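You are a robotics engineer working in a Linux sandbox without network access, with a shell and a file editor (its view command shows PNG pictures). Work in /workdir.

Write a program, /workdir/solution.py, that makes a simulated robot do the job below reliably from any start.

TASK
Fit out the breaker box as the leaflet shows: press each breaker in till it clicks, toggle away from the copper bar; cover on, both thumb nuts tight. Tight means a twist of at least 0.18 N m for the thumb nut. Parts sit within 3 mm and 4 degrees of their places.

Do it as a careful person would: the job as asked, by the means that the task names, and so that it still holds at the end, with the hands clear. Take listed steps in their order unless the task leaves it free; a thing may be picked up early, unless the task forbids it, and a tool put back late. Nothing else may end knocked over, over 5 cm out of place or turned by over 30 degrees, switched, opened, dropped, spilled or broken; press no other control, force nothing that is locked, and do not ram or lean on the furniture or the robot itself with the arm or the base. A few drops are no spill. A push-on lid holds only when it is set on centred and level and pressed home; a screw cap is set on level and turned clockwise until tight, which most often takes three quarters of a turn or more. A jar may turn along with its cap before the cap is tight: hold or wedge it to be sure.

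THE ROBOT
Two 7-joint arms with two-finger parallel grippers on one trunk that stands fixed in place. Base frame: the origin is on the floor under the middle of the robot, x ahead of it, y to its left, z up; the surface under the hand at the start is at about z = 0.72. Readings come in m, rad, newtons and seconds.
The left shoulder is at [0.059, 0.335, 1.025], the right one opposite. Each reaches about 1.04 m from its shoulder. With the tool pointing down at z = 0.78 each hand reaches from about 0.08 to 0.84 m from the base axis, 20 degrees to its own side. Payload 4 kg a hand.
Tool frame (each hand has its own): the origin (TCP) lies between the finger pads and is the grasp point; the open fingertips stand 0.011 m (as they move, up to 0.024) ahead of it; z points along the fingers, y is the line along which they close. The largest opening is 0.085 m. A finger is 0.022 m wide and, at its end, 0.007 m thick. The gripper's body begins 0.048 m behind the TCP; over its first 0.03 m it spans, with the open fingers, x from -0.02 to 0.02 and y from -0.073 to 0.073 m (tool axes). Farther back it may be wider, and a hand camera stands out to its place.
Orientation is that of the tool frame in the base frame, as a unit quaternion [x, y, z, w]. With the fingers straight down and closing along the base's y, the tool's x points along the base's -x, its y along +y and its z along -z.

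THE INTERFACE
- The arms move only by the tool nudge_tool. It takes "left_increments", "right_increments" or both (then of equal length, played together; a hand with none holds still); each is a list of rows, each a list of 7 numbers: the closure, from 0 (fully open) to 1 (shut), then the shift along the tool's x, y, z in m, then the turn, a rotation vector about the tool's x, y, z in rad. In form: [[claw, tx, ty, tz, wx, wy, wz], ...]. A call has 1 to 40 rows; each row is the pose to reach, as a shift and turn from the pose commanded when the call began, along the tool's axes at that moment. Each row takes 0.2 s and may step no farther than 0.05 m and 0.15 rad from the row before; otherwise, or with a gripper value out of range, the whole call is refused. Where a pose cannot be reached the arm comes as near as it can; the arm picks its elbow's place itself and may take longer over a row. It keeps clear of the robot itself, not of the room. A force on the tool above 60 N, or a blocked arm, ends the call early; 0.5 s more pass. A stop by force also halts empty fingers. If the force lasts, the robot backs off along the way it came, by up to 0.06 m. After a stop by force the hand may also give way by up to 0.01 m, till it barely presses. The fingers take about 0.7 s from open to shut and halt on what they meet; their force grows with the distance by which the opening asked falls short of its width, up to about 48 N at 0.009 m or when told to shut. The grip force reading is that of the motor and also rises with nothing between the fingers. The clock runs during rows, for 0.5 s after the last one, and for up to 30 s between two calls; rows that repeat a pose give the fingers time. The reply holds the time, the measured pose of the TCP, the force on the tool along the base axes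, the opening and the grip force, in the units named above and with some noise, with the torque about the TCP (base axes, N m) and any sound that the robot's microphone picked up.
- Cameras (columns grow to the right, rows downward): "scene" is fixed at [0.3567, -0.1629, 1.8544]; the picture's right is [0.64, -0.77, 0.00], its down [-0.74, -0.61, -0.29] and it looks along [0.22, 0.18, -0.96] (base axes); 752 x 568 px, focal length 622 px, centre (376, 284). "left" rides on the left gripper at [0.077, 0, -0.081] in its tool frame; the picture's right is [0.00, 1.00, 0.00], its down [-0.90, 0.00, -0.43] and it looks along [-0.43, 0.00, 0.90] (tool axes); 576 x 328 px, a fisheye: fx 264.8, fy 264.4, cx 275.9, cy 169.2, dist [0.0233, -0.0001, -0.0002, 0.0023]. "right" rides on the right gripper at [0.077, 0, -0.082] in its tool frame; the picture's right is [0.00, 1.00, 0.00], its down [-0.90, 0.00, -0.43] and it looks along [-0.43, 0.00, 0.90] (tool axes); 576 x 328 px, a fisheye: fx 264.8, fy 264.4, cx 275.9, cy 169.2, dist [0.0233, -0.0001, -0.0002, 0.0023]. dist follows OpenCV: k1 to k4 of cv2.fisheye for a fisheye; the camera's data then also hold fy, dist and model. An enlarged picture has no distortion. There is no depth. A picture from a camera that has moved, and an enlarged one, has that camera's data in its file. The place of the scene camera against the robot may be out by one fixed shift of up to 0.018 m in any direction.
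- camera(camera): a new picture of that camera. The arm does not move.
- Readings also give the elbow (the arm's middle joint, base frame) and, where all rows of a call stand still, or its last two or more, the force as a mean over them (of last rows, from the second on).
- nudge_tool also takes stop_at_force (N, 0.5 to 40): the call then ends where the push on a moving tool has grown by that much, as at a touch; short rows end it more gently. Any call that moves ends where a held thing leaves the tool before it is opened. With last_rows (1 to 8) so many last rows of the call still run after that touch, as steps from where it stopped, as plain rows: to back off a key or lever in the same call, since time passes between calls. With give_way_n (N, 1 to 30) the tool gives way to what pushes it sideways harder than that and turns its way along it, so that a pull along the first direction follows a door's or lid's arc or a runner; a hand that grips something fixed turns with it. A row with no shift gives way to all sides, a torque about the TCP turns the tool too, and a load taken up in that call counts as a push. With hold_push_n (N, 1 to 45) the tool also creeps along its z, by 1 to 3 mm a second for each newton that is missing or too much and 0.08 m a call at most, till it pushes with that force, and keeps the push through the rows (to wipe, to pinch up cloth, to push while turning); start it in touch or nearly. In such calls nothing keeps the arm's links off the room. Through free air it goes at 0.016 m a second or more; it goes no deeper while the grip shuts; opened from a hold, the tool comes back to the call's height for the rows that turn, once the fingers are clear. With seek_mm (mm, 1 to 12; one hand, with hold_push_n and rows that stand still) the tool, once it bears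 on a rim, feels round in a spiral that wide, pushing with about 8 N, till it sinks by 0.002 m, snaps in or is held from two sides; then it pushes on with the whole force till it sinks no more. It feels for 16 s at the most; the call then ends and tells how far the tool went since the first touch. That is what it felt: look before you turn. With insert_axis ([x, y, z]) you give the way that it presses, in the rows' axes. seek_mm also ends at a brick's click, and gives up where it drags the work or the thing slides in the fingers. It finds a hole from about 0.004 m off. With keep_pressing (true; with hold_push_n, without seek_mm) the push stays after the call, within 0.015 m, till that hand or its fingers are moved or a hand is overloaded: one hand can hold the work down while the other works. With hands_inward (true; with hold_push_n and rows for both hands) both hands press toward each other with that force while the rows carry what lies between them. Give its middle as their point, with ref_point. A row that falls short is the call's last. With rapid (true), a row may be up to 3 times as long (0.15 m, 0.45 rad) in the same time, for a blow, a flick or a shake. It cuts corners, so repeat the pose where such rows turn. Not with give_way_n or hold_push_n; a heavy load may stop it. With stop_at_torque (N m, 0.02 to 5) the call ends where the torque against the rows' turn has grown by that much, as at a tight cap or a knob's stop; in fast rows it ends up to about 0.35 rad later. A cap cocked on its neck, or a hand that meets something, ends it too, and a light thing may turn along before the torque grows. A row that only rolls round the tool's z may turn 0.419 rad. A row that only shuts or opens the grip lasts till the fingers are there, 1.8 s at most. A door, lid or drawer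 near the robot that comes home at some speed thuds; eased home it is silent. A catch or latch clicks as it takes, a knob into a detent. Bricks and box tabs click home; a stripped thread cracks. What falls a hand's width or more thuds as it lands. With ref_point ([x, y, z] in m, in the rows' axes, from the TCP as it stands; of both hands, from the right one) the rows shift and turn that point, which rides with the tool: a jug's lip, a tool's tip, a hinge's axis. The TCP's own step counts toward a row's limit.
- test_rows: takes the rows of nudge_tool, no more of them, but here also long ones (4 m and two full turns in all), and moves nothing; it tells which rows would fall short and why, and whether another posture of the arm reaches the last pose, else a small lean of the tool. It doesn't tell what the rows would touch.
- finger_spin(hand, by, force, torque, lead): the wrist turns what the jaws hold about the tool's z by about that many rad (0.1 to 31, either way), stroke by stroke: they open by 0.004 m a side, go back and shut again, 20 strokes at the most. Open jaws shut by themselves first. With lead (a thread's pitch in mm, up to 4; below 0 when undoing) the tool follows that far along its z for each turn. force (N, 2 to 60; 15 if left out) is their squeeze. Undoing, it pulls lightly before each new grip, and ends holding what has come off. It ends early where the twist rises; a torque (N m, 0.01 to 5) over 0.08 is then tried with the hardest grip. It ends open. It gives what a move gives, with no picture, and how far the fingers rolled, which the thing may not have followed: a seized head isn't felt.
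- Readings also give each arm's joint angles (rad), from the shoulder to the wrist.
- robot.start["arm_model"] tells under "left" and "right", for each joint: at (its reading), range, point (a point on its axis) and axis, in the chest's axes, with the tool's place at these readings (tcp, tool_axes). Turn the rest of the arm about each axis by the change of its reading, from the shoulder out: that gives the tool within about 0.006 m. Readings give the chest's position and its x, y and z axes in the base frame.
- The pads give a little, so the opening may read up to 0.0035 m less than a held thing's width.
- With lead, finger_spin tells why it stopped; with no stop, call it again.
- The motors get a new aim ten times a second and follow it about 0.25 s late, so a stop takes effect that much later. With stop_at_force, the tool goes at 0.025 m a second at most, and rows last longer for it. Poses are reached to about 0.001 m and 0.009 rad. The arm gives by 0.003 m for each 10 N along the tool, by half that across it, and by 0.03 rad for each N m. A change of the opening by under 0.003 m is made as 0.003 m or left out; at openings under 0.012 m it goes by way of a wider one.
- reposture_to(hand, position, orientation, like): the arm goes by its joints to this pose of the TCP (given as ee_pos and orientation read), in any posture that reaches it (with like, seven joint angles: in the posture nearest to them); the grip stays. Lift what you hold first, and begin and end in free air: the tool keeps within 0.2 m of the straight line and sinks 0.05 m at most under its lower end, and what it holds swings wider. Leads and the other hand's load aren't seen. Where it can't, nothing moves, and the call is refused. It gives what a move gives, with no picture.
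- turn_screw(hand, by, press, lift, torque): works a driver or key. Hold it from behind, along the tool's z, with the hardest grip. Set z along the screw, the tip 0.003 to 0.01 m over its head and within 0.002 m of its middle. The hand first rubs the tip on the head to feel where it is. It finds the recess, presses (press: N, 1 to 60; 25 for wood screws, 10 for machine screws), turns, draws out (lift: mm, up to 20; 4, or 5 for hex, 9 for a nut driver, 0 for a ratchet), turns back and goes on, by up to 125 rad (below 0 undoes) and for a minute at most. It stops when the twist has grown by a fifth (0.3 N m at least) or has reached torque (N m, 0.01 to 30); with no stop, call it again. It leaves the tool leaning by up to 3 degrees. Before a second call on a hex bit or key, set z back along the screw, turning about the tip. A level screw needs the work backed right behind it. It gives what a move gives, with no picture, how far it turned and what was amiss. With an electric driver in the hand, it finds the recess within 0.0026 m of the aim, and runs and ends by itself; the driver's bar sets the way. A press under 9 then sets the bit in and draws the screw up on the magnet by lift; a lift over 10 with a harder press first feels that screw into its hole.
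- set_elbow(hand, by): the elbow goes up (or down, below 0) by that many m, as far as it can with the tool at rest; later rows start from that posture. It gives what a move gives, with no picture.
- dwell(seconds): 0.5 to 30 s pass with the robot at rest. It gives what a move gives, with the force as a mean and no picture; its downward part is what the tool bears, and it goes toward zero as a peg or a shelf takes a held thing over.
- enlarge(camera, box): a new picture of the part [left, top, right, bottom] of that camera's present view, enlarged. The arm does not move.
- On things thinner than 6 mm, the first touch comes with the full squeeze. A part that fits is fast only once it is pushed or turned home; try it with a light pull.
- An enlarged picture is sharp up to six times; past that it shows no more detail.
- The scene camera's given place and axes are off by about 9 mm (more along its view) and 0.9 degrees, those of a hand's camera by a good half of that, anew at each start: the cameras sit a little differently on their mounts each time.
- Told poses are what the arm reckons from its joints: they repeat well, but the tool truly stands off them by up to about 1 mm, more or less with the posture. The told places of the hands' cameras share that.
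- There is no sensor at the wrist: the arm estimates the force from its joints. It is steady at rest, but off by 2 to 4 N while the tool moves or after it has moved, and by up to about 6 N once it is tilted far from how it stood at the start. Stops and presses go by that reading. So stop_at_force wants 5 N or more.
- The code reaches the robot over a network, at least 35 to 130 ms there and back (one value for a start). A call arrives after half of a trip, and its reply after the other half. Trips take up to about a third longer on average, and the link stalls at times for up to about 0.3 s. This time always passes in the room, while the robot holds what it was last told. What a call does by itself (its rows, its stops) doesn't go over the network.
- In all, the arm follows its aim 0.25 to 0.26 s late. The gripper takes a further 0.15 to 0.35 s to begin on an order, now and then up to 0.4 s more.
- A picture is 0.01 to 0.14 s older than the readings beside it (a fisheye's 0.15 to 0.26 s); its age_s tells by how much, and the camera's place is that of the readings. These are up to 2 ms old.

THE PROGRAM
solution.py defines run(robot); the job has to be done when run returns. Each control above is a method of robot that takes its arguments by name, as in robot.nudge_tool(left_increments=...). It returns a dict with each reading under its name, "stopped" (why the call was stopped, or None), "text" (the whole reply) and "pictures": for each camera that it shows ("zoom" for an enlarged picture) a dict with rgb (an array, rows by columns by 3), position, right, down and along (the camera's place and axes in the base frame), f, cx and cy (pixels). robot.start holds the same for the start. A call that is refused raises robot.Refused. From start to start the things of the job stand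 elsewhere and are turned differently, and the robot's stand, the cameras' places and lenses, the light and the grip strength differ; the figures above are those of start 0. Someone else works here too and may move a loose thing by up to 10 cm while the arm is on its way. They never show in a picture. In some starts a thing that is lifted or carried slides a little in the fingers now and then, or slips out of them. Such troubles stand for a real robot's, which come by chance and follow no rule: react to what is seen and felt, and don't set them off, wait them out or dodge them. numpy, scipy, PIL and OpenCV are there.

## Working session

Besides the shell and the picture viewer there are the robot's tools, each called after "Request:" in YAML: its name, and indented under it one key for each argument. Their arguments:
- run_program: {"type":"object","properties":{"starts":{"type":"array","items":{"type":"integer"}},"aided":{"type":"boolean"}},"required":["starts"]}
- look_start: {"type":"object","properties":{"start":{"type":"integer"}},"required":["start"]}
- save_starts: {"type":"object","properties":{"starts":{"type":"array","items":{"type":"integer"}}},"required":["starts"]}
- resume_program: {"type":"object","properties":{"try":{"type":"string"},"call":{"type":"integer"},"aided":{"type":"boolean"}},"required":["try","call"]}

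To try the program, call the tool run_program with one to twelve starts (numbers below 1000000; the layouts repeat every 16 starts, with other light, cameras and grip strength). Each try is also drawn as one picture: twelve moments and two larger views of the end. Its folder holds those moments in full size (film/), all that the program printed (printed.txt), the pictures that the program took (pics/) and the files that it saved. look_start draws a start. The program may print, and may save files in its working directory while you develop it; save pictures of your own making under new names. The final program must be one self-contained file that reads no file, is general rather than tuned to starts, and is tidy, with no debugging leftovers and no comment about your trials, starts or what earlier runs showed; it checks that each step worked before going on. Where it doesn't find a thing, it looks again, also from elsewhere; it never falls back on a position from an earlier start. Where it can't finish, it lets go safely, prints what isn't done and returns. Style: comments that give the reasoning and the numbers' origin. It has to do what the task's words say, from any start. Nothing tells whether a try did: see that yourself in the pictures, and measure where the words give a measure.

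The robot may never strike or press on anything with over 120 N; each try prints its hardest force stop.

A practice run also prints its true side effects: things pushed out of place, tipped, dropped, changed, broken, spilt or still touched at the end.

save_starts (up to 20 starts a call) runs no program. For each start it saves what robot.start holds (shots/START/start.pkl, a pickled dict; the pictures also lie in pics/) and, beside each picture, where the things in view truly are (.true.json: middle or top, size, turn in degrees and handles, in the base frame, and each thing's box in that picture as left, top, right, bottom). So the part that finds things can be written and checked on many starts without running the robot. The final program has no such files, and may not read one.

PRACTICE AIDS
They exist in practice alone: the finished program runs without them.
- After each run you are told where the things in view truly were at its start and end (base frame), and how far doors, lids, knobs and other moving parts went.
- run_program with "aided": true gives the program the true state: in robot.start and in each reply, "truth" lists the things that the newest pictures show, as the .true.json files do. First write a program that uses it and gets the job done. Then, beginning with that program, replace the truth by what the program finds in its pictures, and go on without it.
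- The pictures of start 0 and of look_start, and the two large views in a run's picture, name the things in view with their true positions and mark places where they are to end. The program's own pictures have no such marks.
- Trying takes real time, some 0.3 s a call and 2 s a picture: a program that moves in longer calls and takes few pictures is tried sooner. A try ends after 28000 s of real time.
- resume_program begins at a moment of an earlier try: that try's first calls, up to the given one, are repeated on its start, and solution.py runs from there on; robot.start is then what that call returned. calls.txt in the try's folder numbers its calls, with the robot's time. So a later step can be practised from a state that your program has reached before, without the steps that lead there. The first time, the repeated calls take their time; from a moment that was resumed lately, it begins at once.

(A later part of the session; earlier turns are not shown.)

Request:
run_program:
  starts: [60,61,62,63,64,65,66,67,68,69,70,71]

```text
start 60: the program ran to its end; ended at 1579 s after 560 calls; force stops 0; side effects: none; picture: runs/040_start60/film.png
truly, at the start (base frame, m): breaker cover middle [0.595, -0.41, 0.753], turned -90.0 degrees; double breaker middle [0.709, 0.387, 0.753], turned 90.0 degrees; ground-fault breaker middle [0.634, 0.157, 0.744], turned 6.0 degrees; single breaker middle [0.787, 0.201, 0.744], turned -11.0 degrees; single breaker middle [0.722, 0.292, 0.744], turned -16.0 degrees; ground-fault breaker middle [0.737, -0.032, 0.744], turned -97.0 degrees; single breaker middle [0.642, 0.27, 0.744], turned -114.0 degrees; single breaker middle [0.714, 0.185, 0.744], turned -96.0 degrees; thumb nut middle [0.743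, -0.146, 0.74], turned 172.0 degrees; thumb nut middle [0.762, -0.372, 0.74], turned -134.0 degrees; breaker box middle [0.595, -0.07, 0.771], turned -90.0 degrees; breaker box kit board middle [0.64, -0.11, 0.73], turned -90.0 degrees; breaker box leaflet middle [0.903, -0.11, 0.853], turned -90.0 degrees
truly, at the end (base frame, m): breaker cover middle [0.596, -0.071, 0.811], turned -90.0 degrees; double breaker middle [0.596, 0.007, 0.782], turned -90.0 degrees; ground-fault breaker middle [0.596, -0.032, 0.782], turned -90.0 degrees; single breaker middle [0.596, -0.082, 0.782], turned -90.0 degrees; single breaker middle [0.596, -0.159, 0.782], turned -90.0 degrees; ground-fault breaker middle [0.596, -0.108, 0.782], turned -90.0 degrees; single breaker middle [0.596, -0.057, 0.782], turned -90.0 degrees; single breaker middle [0.596, -0.133, 0.782], turned -90.0 degrees; thumb nut middle [0.596, -0.199, 0.809], turned 129.0 degrees; thumb nut middle [0.596, 0.059, 0.809], turned 24.0 degrees
Trouble: the double breaker slipped in the left hand.
Trouble: the double breaker slipped in the left hand.
Trouble: the single breaker slipped in the left hand.
Trouble: the single breaker slipped in the right hand.
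Trouble: the single breaker slipped in the left hand.
Trouble: the single breaker slipped in the left hand.
Trouble: the single breaker slipped in the left hand.
Trouble: the thumb nut slipped in the right hand.
Done.

start 61: the program ran to its end; ended at 1537 s after 551 calls; force stops 0; side effects: none; picture: runs/040_start61/film.png
truly, at the start (base frame, m): breaker cover middle [0.595, -0.41, 0.753], turned -90.0 degrees; double breaker middle [0.692, 0.251, 0.757], turned 26.0 degrees; ground-fault breaker middle [0.604, 0.188, 0.744], turned -152.0 degrees; single breaker middle [0.628, 0.39, 0.74], turned 90.0 degrees; single breaker middle [0.662, 0.124, 0.744], turned -95.0 degrees; ground-fault breaker middle [0.461, 0.083, 0.74], turned -180.0 degrees; single breaker middle [0.458, 0.204, 0.739], turned 180.0 degrees; single breaker middle [0.8, 0.177, 0.744], turned 0.0 degrees; thumb nut middle [0.75, -0.223, 0.74], turned 164.0 degrees; thumb nut middle [0.811, -0.385, 0.733], turned -147.0 degrees; breaker box middle [0.595, -0.07, 0.771], turned -90.0 degrees; breaker box kit board middle [0.64, -0.11, 0.73], turned -90.0 degrees
truly, at the end (base frame, m): breaker cover middle [0.596, -0.07, 0.811], turned -90.0 degrees; double breaker middle [0.596, 0.006, 0.782], turned -90.0 degrees; ground-fault breaker middle [0.596, -0.108, 0.782], turned -90.0 degrees; single breaker middle [0.596, -0.083, 0.782], turned -90.0 degrees; single breaker middle [0.596, -0.057, 0.782], turned -90.0 degrees; ground-fault breaker middle [0.596, -0.032, 0.782], turned -90.0 degrees; single breaker middle [0.596, -0.133, 0.782], turned -90.0 degrees; single breaker middle [0.596, -0.159, 0.782], turned -90.0 degrees; thumb nut middle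 [0.596, 0.059, 0.809], turned -32.0 degrees; thumb nut middle [0.595, -0.199, 0.809], turned -178.0 degrees
Trouble: the grip on the single breaker is 0 mm wide.
Trouble: no hand gets at the thumb nut.
Done.

start 62: the program ran to its end; ended at 1335 s after 481 calls; force stops 0; side effects: none; picture: runs/040_start62/film.png
truly, at the start (base frame, m): breaker cover middle [0.595, -0.36, 0.753], turned -90.0 degrees; double breaker middle [0.821, 0.27, 0.753], turned 0.0 degrees; ground-fault breaker middle [0.489, 0.263, 0.744], turned 47.0 degrees; single breaker middle [0.675, 0.283, 0.744], turned 130.0 degrees; single breaker middle [0.582, 0.45, 0.739], turned 90.0 degrees; ground-fault breaker middle [0.722, -0.036, 0.744], turned -168.0 degrees; single breaker middle [0.56, 0.257, 0.769], turned 30.0 degrees; single breaker middle [0.706, 0.395, 0.744], turned 144.0 degrees; thumb nut middle [0.833, -0.363, 0.728], turned -21.0 degrees; thumb nut middle [0.739, -0.153, 0.74], turned -122.0 degrees; breaker box middle [0.595, -0.02, 0.771], turned -90.0 degrees; breaker box kit board middle [0.64, -0.06, 0.73], turned -90.0 degrees
truly, at the end (base frame, m): breaker cover middle [0.596, -0.02, 0.811], turned -90.0 degrees; double breaker middle [0.595, 0.056, 0.782], turned -90.0 degrees; ground-fault breaker middle [0.595, 0.018, 0.782], turned -90.0 degrees; single breaker middle [0.595, -0.084, 0.782], turned -90.0 degrees; single breaker middle [0.595, -0.033, 0.782], turned -90.0 degrees; ground-fault breaker middle [0.595, -0.058, 0.782], turned -90.0 degrees; single breaker middle [0.595, -0.007, 0.782], turned -90.0 degrees; single breaker middle [0.595, -0.109, 0.782], turned -90.0 degrees; thumb nut middle [0.595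, -0.149, 0.809], turned -143.0 degrees; thumb nut middle [0.596, 0.109, 0.809], turned -35.0 degrees
Trouble: the grip on the single breaker is 0 mm wide.
Done.

start 63: the program ran to its end; ended at 1255 s after 432 calls; force stops 0; side effects: none; picture: runs/040_start63/film.png
truly, at the start (base frame, m): breaker cover middle [0.595, -0.36, 0.753], turned -90.0 degrees; double breaker middle [0.703, 0.393, 0.757], turned -177.0 degrees; ground-fault breaker middle [0.494, 0.213, 0.744], turned 105.0 degrees; single breaker middle [0.624, 0.28, 0.744], turned 78.0 degrees; single breaker middle [0.568, 0.395, 0.744], turned -51.0 degrees; ground-fault breaker middle [0.768, 0.228, 0.744], turned 3.0 degrees; single breaker middle [0.762, 0.396, 0.769], turned -169.0 degrees; single breaker middle [0.756, -0.123, 0.744], turned 14.0 degrees; thumb nut middle [0.765, -0.431, 0.74], turned -167.0 degrees; thumb nut middle [0.78, -0.383, 0.74], turned -111.0 degrees; breaker box middle [0.595, -0.02, 0.771], turned -90.0 degrees; breaker box kit board middle [0.64, -0.06, 0.73], turned -90.0 degrees
truly, at the end (base frame, m): breaker cover middle [0.595, -0.02, 0.811], turned -90.0 degrees; double breaker middle [0.596, 0.057, 0.782], turned -90.0 degrees; ground-fault breaker middle [0.596, -0.058, 0.782], turned -90.0 degrees; single breaker middle [0.596, -0.032, 0.782], turned -90.0 degrees; single breaker middle [0.596, -0.083, 0.782], turned -90.0 degrees; ground-fault breaker middle [0.596, 0.018, 0.782], turned -90.0 degrees; single breaker middle [0.596, -0.007, 0.782], turned -90.0 degrees; single breaker middle [0.596, -0.109, 0.782], turned -90.0 degrees; thumb nut middle [0.596, 0.109, 0.809], turned 24.0 degrees; thumb nut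 middle [0.596, -0.149, 0.809], turned -37.0 degrees
Done.

start 64: the program ran to its end; ended at 1562 s after 549 calls; force stops 0; side effects: none; picture: runs/040_start64/film.png
truly, at the start (base frame, m): breaker cover middle [0.595, -0.41, 0.753], turned -90.0 degrees; double breaker middle [0.626, 0.137, 0.757], turned -20.0 degrees; ground-fault breaker middle [0.463, 0.212, 0.741], turned 180.0 degrees; single breaker middle [0.745, 0.367, 0.744], turned 78.0 degrees; single breaker middle [0.477, 0.316, 0.744], turned -180.0 degrees; ground-fault breaker middle [0.771, 0.129, 0.744], turned 164.0 degrees; single breaker middle [0.628, 0.385, 0.741], turned 90.0 degrees; single breaker middle [0.821, 0.196, 0.74], turned 0.0 degrees; thumb nut middle [0.729, -0.378, 0.74], turned -161.0 degrees; thumb nut middle [0.745, -0.248, 0.74], turned 116.0 degrees; breaker box middle [0.595, -0.07, 0.771], turned -90.0 degrees; breaker box kit board middle [0.64, -0.11, 0.73], turned -90.0 degrees
truly, at the end (base frame, m): breaker cover middle [0.596, -0.07, 0.811], turned -90.0 degrees; double breaker middle [0.597, 0.007, 0.782], turned -90.0 degrees; ground-fault breaker middle [0.597, -0.031, 0.782], turned -90.0 degrees; single breaker middle [0.596, -0.133, 0.782], turned -91.0 degrees; single breaker middle [0.596, -0.057, 0.782], turned -91.0 degrees; ground-fault breaker middle [0.596, -0.107, 0.782], turned -91.0 degrees; single breaker middle [0.596, -0.082, 0.782], turned -90.0 degrees; single breaker middle [0.596, -0.158, 0.782], turned -90.0 degrees; thumb nut middle [0.597, 0.06, 0.809], turned 40.0 degrees; thumb nut middle [0.596, -0.198, 0.809], turned 18.0 degrees
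Trouble: the ground-fault breaker slipped in the right hand.
Trouble: the single breaker slipped in the left hand.
Trouble: the ground-fault breaker slipped in the left hand.
Trouble: the thumb nut does not get tight.
Done.

start 65: the program ran to its end; ended at 1413 s after 516 calls; force stops 0; side effects: none; picture: runs/040_start65/film.png
truly, at the start (base frame, m): breaker cover middle [0.595, -0.26, 0.753], turned -90.0 degrees; double breaker middle [0.829, 0.3, 0.751], turned -5.0 degrees; ground-fault breaker middle [0.541, 0.533, 0.742], turned 90.0 degrees; single breaker middle [0.741, 0.49, 0.744], turned 162.0 degrees; single breaker middle [0.744, 0.289, 0.744], turned 122.0 degrees; ground-fault breaker middle [0.684, 0.404, 0.744], turned 92.0 degrees; single breaker middle [0.648, 0.327, 0.744], turned 128.0 degrees; single breaker middle [0.459, 0.257, 0.74], turned -180.0 degrees; thumb nut middle [0.734, -0.071, 0.74], turned -94.0 degrees; thumb nut middle [0.765, -0.21, 0.74], turned 83.0 degrees; breaker box middle [0.595, 0.08, 0.771], turned -90.0 degrees; breaker box kit board middle [0.64, 0.04, 0.73], turned -90.0 degrees; breaker box leaflet middle [0.902, 0.04, 0.853], turned -90.0 degrees
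truly, at the end (base frame, m): breaker cover middle [0.596, 0.079, 0.811], turned -90.0 degrees; double breaker middle [0.596, 0.156, 0.782], turned -90.0 degrees; ground-fault breaker middle [0.595, 0.041, 0.782], turned -90.0 degrees; single breaker middle [0.595, 0.016, 0.782], turned -90.0 degrees; single breaker middle [0.595, 0.067, 0.782], turned -90.0 degrees; ground-fault breaker middle [0.595, 0.117, 0.782], turned -91.0 degrees; single breaker middle [0.595, 0.092, 0.782], turned -91.0 degrees; single breaker middle [0.595, -0.01, 0.782], turned -90.0 degrees; thumb nut middle [0.595, -0.05, 0.809], turned 121.0 degrees; thumb nut middle [0.596, 0.208, 0.809], turned -78.0 degrees
Done.

start 66: the program ran to its end; ended at 1285 s after 456 calls; force stops 0; side effects: none; picture: runs/040_start66/film.png
truly, at the start (base frame, m): breaker cover middle [0.645, -0.41, 0.753], turned -90.0 degrees; double breaker middle [0.749, 0.408, 0.751], turned 90.0 degrees; ground-fault breaker middle [0.591, 0.388, 0.741], turned 90.0 degrees; single breaker middle [0.619, 0.245, 0.744], turned 168.0 degrees; single breaker middle [0.525, 0.262, 0.744], turned -180.0 degrees; ground-fault breaker middle [0.681, 0.285, 0.744], turned 3.0 degrees; single breaker middle [0.764, 0.286, 0.744], turned 18.0 degrees; single breaker middle [0.77, 0.124, 0.744], turned 86.0 degrees; thumb nut middle [0.816, -0.266, 0.74], turned 176.0 degrees; thumb nut middle [0.762, -0.331, 0.74], turned 179.0 degrees; breaker box middle [0.645, -0.07, 0.771], turned -90.0 degrees; breaker box kit board middle [0.69, -0.11, 0.73], turned -90.0 degrees
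truly, at the end (base frame, m): breaker cover middle [0.646, -0.071, 0.811], turned -90.0 degrees; double breaker middle [0.646, 0.007, 0.782], turned -90.0 degrees; ground-fault breaker middle [0.646, -0.108, 0.782], turned -90.0 degrees; single breaker middle [0.646, -0.133, 0.782], turned -90.0 degrees; single breaker middle [0.646, -0.057, 0.782], turned -90.0 degrees; ground-fault breaker middle [0.646, -0.031, 0.782], turned -90.0 degrees; single breaker middle [0.646, -0.082, 0.782], turned -90.0 degrees; single breaker middle [0.646, -0.158, 0.782], turned -90.0 degrees; thumb nut middle [0.646, 0.059, 0.809], turned 76.0 degrees; thumb nut middle [0.646, -0.199, 0.809], turned 85.0 degrees
Done.

start 67: the program ran to its end; ended at 1475 s after 537 calls; force stops 0; side effects: none; picture: runs/040_start67/film.png
truly, at the start (base frame, m): breaker cover middle [0.595, -0.31, 0.753], turned -90.0 degrees; double breaker middle [0.759, 0.465, 0.757], turned 125.0 degrees; ground-fault breaker middle [0.631, 0.477, 0.743], turned 90.0 degrees; single breaker middle [0.525, 0.24, 0.744], turned -39.0 degrees; single breaker middle [0.698, 0.289, 0.744], turned -141.0 degrees; ground-fault breaker middle [0.66, 0.228, 0.744], turned -89.0 degrees; single breaker middle [0.551, 0.369, 0.744], turned -58.0 degrees; single breaker middle [0.658, 0.387, 0.744], turned -88.0 degrees; thumb nut middle [0.758, -0.385, 0.74], turned 0.0 degrees; thumb nut middle [0.816, -0.35, 0.733], turned -86.0 degrees; breaker box middle [0.595, 0.03, 0.771], turned -90.0 degrees; breaker box kit board middle [0.64, -0.01, 0.73], turned -90.0 degrees
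truly, at the end (base frame, m): breaker cover middle [0.596, 0.03, 0.811], turned -90.0 degrees; double breaker middle [0.595, 0.107, 0.782], turned -90.0 degrees; ground-fault breaker middle [0.595, 0.068, 0.782], turned -90.0 degrees; single breaker middle [0.595, -0.059, 0.782], turned -90.0 degrees; single breaker middle [0.595, -0.033, 0.782], turned -90.0 degrees; ground-fault breaker middle [0.595, -0.008, 0.782], turned -90.0 degrees; single breaker middle [0.595, 0.018, 0.782], turned -90.0 degrees; single breaker middle [0.595, 0.043, 0.782], turned -90.0 degrees; thumb nut middle [0.595, 0.159, 0.809], turned -80.0 degrees; thumb nut middle [0.595, -0.099, 0.809], turned 82.0 degrees
Trouble: the grip on the ground-fault breaker is 0 mm wide.
Done.

start 68: the program ran to its end; ended at 1678 s after 621 calls; force stops 0; side effects: none; picture: runs/040_start68/film.png
truly, at the start (base frame, m): breaker cover middle [0.595, -0.31, 0.753], turned -90.0 degrees; double breaker middle [0.488, 0.417, 0.757], turned -130.0 degrees; ground-fault breaker middle [0.787, 0.284, 0.744], turned 65.0 degrees; single breaker middle [0.662, 0.338, 0.744], turned 108.0 degrees; single breaker middle [0.466, 0.191, 0.742], turned -180.0 degrees; ground-fault breaker middle [0.452, 0.289, 0.739], turned 180.0 degrees; single breaker middle [0.615, 0.427, 0.744], turned -168.0 degrees; single breaker middle [0.779, 0.366, 0.744], turned -7.0 degrees; thumb nut middle [0.754, 0.085, 0.74], turned 48.0 degrees; thumb nut middle [0.715, -0.259, 0.74], turned 124.0 degrees; breaker box middle [0.595, 0.03, 0.771], turned -90.0 degrees; breaker box kit board middle [0.64, -0.01, 0.73], turned -90.0 degrees
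truly, at the end (base frame, m): breaker cover middle [0.596, 0.03, 0.811], turned -90.0 degrees; double breaker middle [0.595, 0.106, 0.782], turned -90.0 degrees; ground-fault breaker middle [0.596, -0.008, 0.782], turned -90.0 degrees; single breaker middle [0.596, 0.017, 0.782], turned -90.0 degrees; single breaker middle [0.595, 0.043, 0.782], turned -90.0 degrees; ground-fault breaker middle [0.595, 0.068, 0.782], turned -90.0 degrees; single breaker middle [0.596, -0.033, 0.782], turned -90.0 degrees; single breaker middle [0.596, -0.059, 0.782], turned -90.0 degrees; thumb nut middle [0.595, 0.159, 0.809], turned 63.0 degrees; thumb nut middle [0.596, -0.099, 0.809], turned -85.0 degrees
Trouble: the double breaker slipped in the left hand.
Trouble: the double breaker slipped in the left hand.
Trouble: the double breaker slipped in the left hand.
Trouble: the grip on the double breaker is 0 mm wide.
Trouble: the ground-fault breaker slipped in the right hand.
Trouble: the ground-fault breaker touched down too early.
Trouble: the single breaker slipped in the left hand.
Trouble: the thumb nut slipped in the left hand.
Trouble: the thumb nut slipped in the left hand.
Done.

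start 69: the program ran to its end; ended at 1317 s after 448 calls; force stops 0; side effects: none; picture: runs/040_start69/film.png
truly, at the start (base frame, m): breaker cover middle [0.595, -0.36, 0.753], turned -90.0 degrees; double breaker middle [0.725, 0.408, 0.757], turned 85.0 degrees; ground-fault breaker middle [0.519, 0.286, 0.744], turned 85.0 degrees; single breaker middle [0.461, 0.167, 0.74], turned 180.0 degrees; single breaker middle [0.618, 0.421, 0.744], turned 86.0 degrees; ground-fault breaker middle [0.785, 0.207, 0.744], turned -3.0 degrees; single breaker middle [0.501, 0.364, 0.744], turned 9.0 degrees; single breaker middle [0.686, 0.198, 0.744], turned 48.0 degrees; thumb nut middle [0.719, -0.158, 0.74], turned -60.0 degrees; thumb nut middle [0.796, -0.38, 0.74], turned 65.0 degrees; breaker box middle [0.595, -0.02, 0.771], turned -90.0 degrees; breaker box kit board middle [0.64, -0.06, 0.73], turned -90.0 degrees; breaker box leaflet middle [0.903, -0.06, 0.853], turned -90.0 degrees
truly, at the end (base frame, m): breaker cover middle [0.596, -0.02, 0.811], turned -90.0 degrees; double breaker middle [0.596, 0.056, 0.782], turned -90.0 degrees; ground-fault breaker middle [0.596, 0.018, 0.782], turned -90.0 degrees; single breaker middle [0.596, -0.109, 0.782], turned -90.0 degrees; single breaker middle [0.596, -0.007, 0.782], turned -90.0 degrees; ground-fault breaker middle [0.596, -0.058, 0.782], turned -90.0 degrees; single breaker middle [0.596, -0.032, 0.782], turned -90.0 degrees; single breaker middle [0.596, -0.083, 0.782], turned -90.0 degrees; thumb nut middle [0.596, 0.109, 0.809], turned -4.0 degrees; thumb nut middle [0.596, -0.149, 0.809], turned -49.0 degrees
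Done.

start 70: the program ran to its end; ended at 1376 s after 485 calls; force stops 0; side effects: none; picture: runs/040_start70/film.png
truly, at the start (base frame, m): breaker cover middle [0.595, -0.41, 0.753], turned -90.0 degrees; double breaker middle [0.461, 0.335, 0.754], turned -180.0 degrees; ground-fault breaker middle [0.587, 0.39, 0.74], turned 90.0 degrees; single breaker middle [0.461, 0.171, 0.741], turned -180.0 degrees; single breaker middle [0.714, 0.121, 0.744], turned 40.0 degrees; ground-fault breaker middle [0.722, 0.038, 0.744], turned -23.0 degrees; single breaker middle [0.706, 0.392, 0.74], turned 90.0 degrees; single breaker middle [0.793, 0.169, 0.744], turned -13.0 degrees; thumb nut middle [0.765, -0.476, 0.74], turned 45.0 degrees; thumb nut middle [0.724, -0.219, 0.74], turned 41.0 degrees; breaker box middle [0.595, -0.07, 0.771], turned -90.0 degrees; breaker box kit board middle [0.64, -0.11, 0.73], turned -90.0 degrees
truly, at the end (base frame, m): breaker cover middle [0.595, -0.07, 0.811], turned -90.0 degrees; double breaker middle [0.595, 0.007, 0.782], turned -90.0 degrees; ground-fault breaker middle [0.595, -0.031, 0.782], turned -90.0 degrees; single breaker middle [0.595, -0.082, 0.782], turned -90.0 degrees; single breaker middle [0.596, -0.133, 0.782], turned -90.0 degrees; ground-fault breaker middle [0.596, -0.108, 0.782], turned -90.0 degrees; single breaker middle [0.595, -0.057, 0.782], turned -90.0 degrees; single breaker middle [0.596, -0.158, 0.782], turned -90.0 degrees; thumb nut middle [0.596, -0.199, 0.809], turned -10.0 degrees; thumb nut middle [0.595, 0.059, 0.809], turned -45.0 degrees
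Done.

start 71: the program ran to its end; ended at 1402 s after 497 calls; force stops 0; side effects: none; picture: runs/040_start71/film.png
truly, at the start (base frame, m): breaker cover middle [0.645, -0.31, 0.753], turned -90.0 degrees; double breaker middle [0.734, 0.47, 0.757], turned 97.0 degrees; ground-fault breaker middle [0.682, 0.29, 0.744], turned 4.0 degrees; single breaker middle [0.784, 0.13, 0.744], turned -158.0 degrees; single breaker middle [0.613, 0.476, 0.743], turned 90.0 degrees; ground-fault breaker middle [0.759, 0.377, 0.744], turned -127.0 degrees; single breaker middle [0.555, 0.399, 0.744], turned -117.0 degrees; single breaker middle [0.852, 0.348, 0.744], turned -18.0 degrees; thumb nut middle [0.781, -0.392, 0.74], turned 101.0 degrees; thumb nut middle [0.767, -0.339, 0.74], turned 90.0 degrees; breaker box middle [0.645, 0.03, 0.771], turned -90.0 degrees; breaker box kit board middle [0.69, -0.01, 0.73], turned -90.0 degrees
truly, at the end (base frame, m): breaker cover middle [0.646, 0.03, 0.811], turned -90.0 degrees; double breaker middle [0.646, 0.107, 0.782], turned -90.0 degrees; ground-fault breaker middle [0.646, 0.069, 0.782], turned -90.0 degrees; single breaker middle [0.646, -0.058, 0.782], turned -90.0 degrees; single breaker middle [0.646, 0.018, 0.782], turned -90.0 degrees; ground-fault breaker middle [0.646, -0.008, 0.782], turned -90.0 degrees; single breaker middle [0.646, 0.043, 0.782], turned -90.0 degrees; single breaker middle [0.646, -0.033, 0.782], turned -90.0 degrees; thumb nut middle [0.646, -0.099, 0.809], turned 109.0 degrees; thumb nut middle [0.646, 0.159, 0.809], turned 96.0 degrees
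Done.
```

```bash
cd /workdir && ls && wc -l src/* && cat build.sh && ls runs | tail -30
```

```text
build.sh
dev
pics
runs
shots
solution.py
src
start0
tools
    94 src/p0_head.py
   212 src/p1_shapes.py
   214 src/p2_vision.py
   282 src/p2b_find.py
   168 src/p3_arm.py
   230 src/p4_plan.py
   379 src/p5_bench.py
   577 src/p6_job.py
  2156 total
#!/bin/bash
# build.sh dev|final [extra files]
cd /workdir
cat src/p0_head.py src/p1_shapes.py src/p2_vision.py src/p2b_find.py src/p3_arm.py src/p4_plan.py src/p5_bench.py src/p6_job.py > solution.py
if [ "$1" = dev ]; then shift; cat dev/hooks.py "$@" </dev/null >> solution.py; fi
python3 -m py_compile solution.py && wc -l solution.py; rm -rf __pycache__
033_start105
033_start110
034_start48
034_start49
034_start50
034_start51
035_start100
036_start105
037_start48
038_start48
039_start52
039_start53
039_start54
039_start55
039_start56
039_start57
039_start58
039_start59
040_start60
040_start61
040_start62
040_start63
040_start64
040_start65
040_start66
040_start67
040_start68
040_start69
040_start70
040_start71
```

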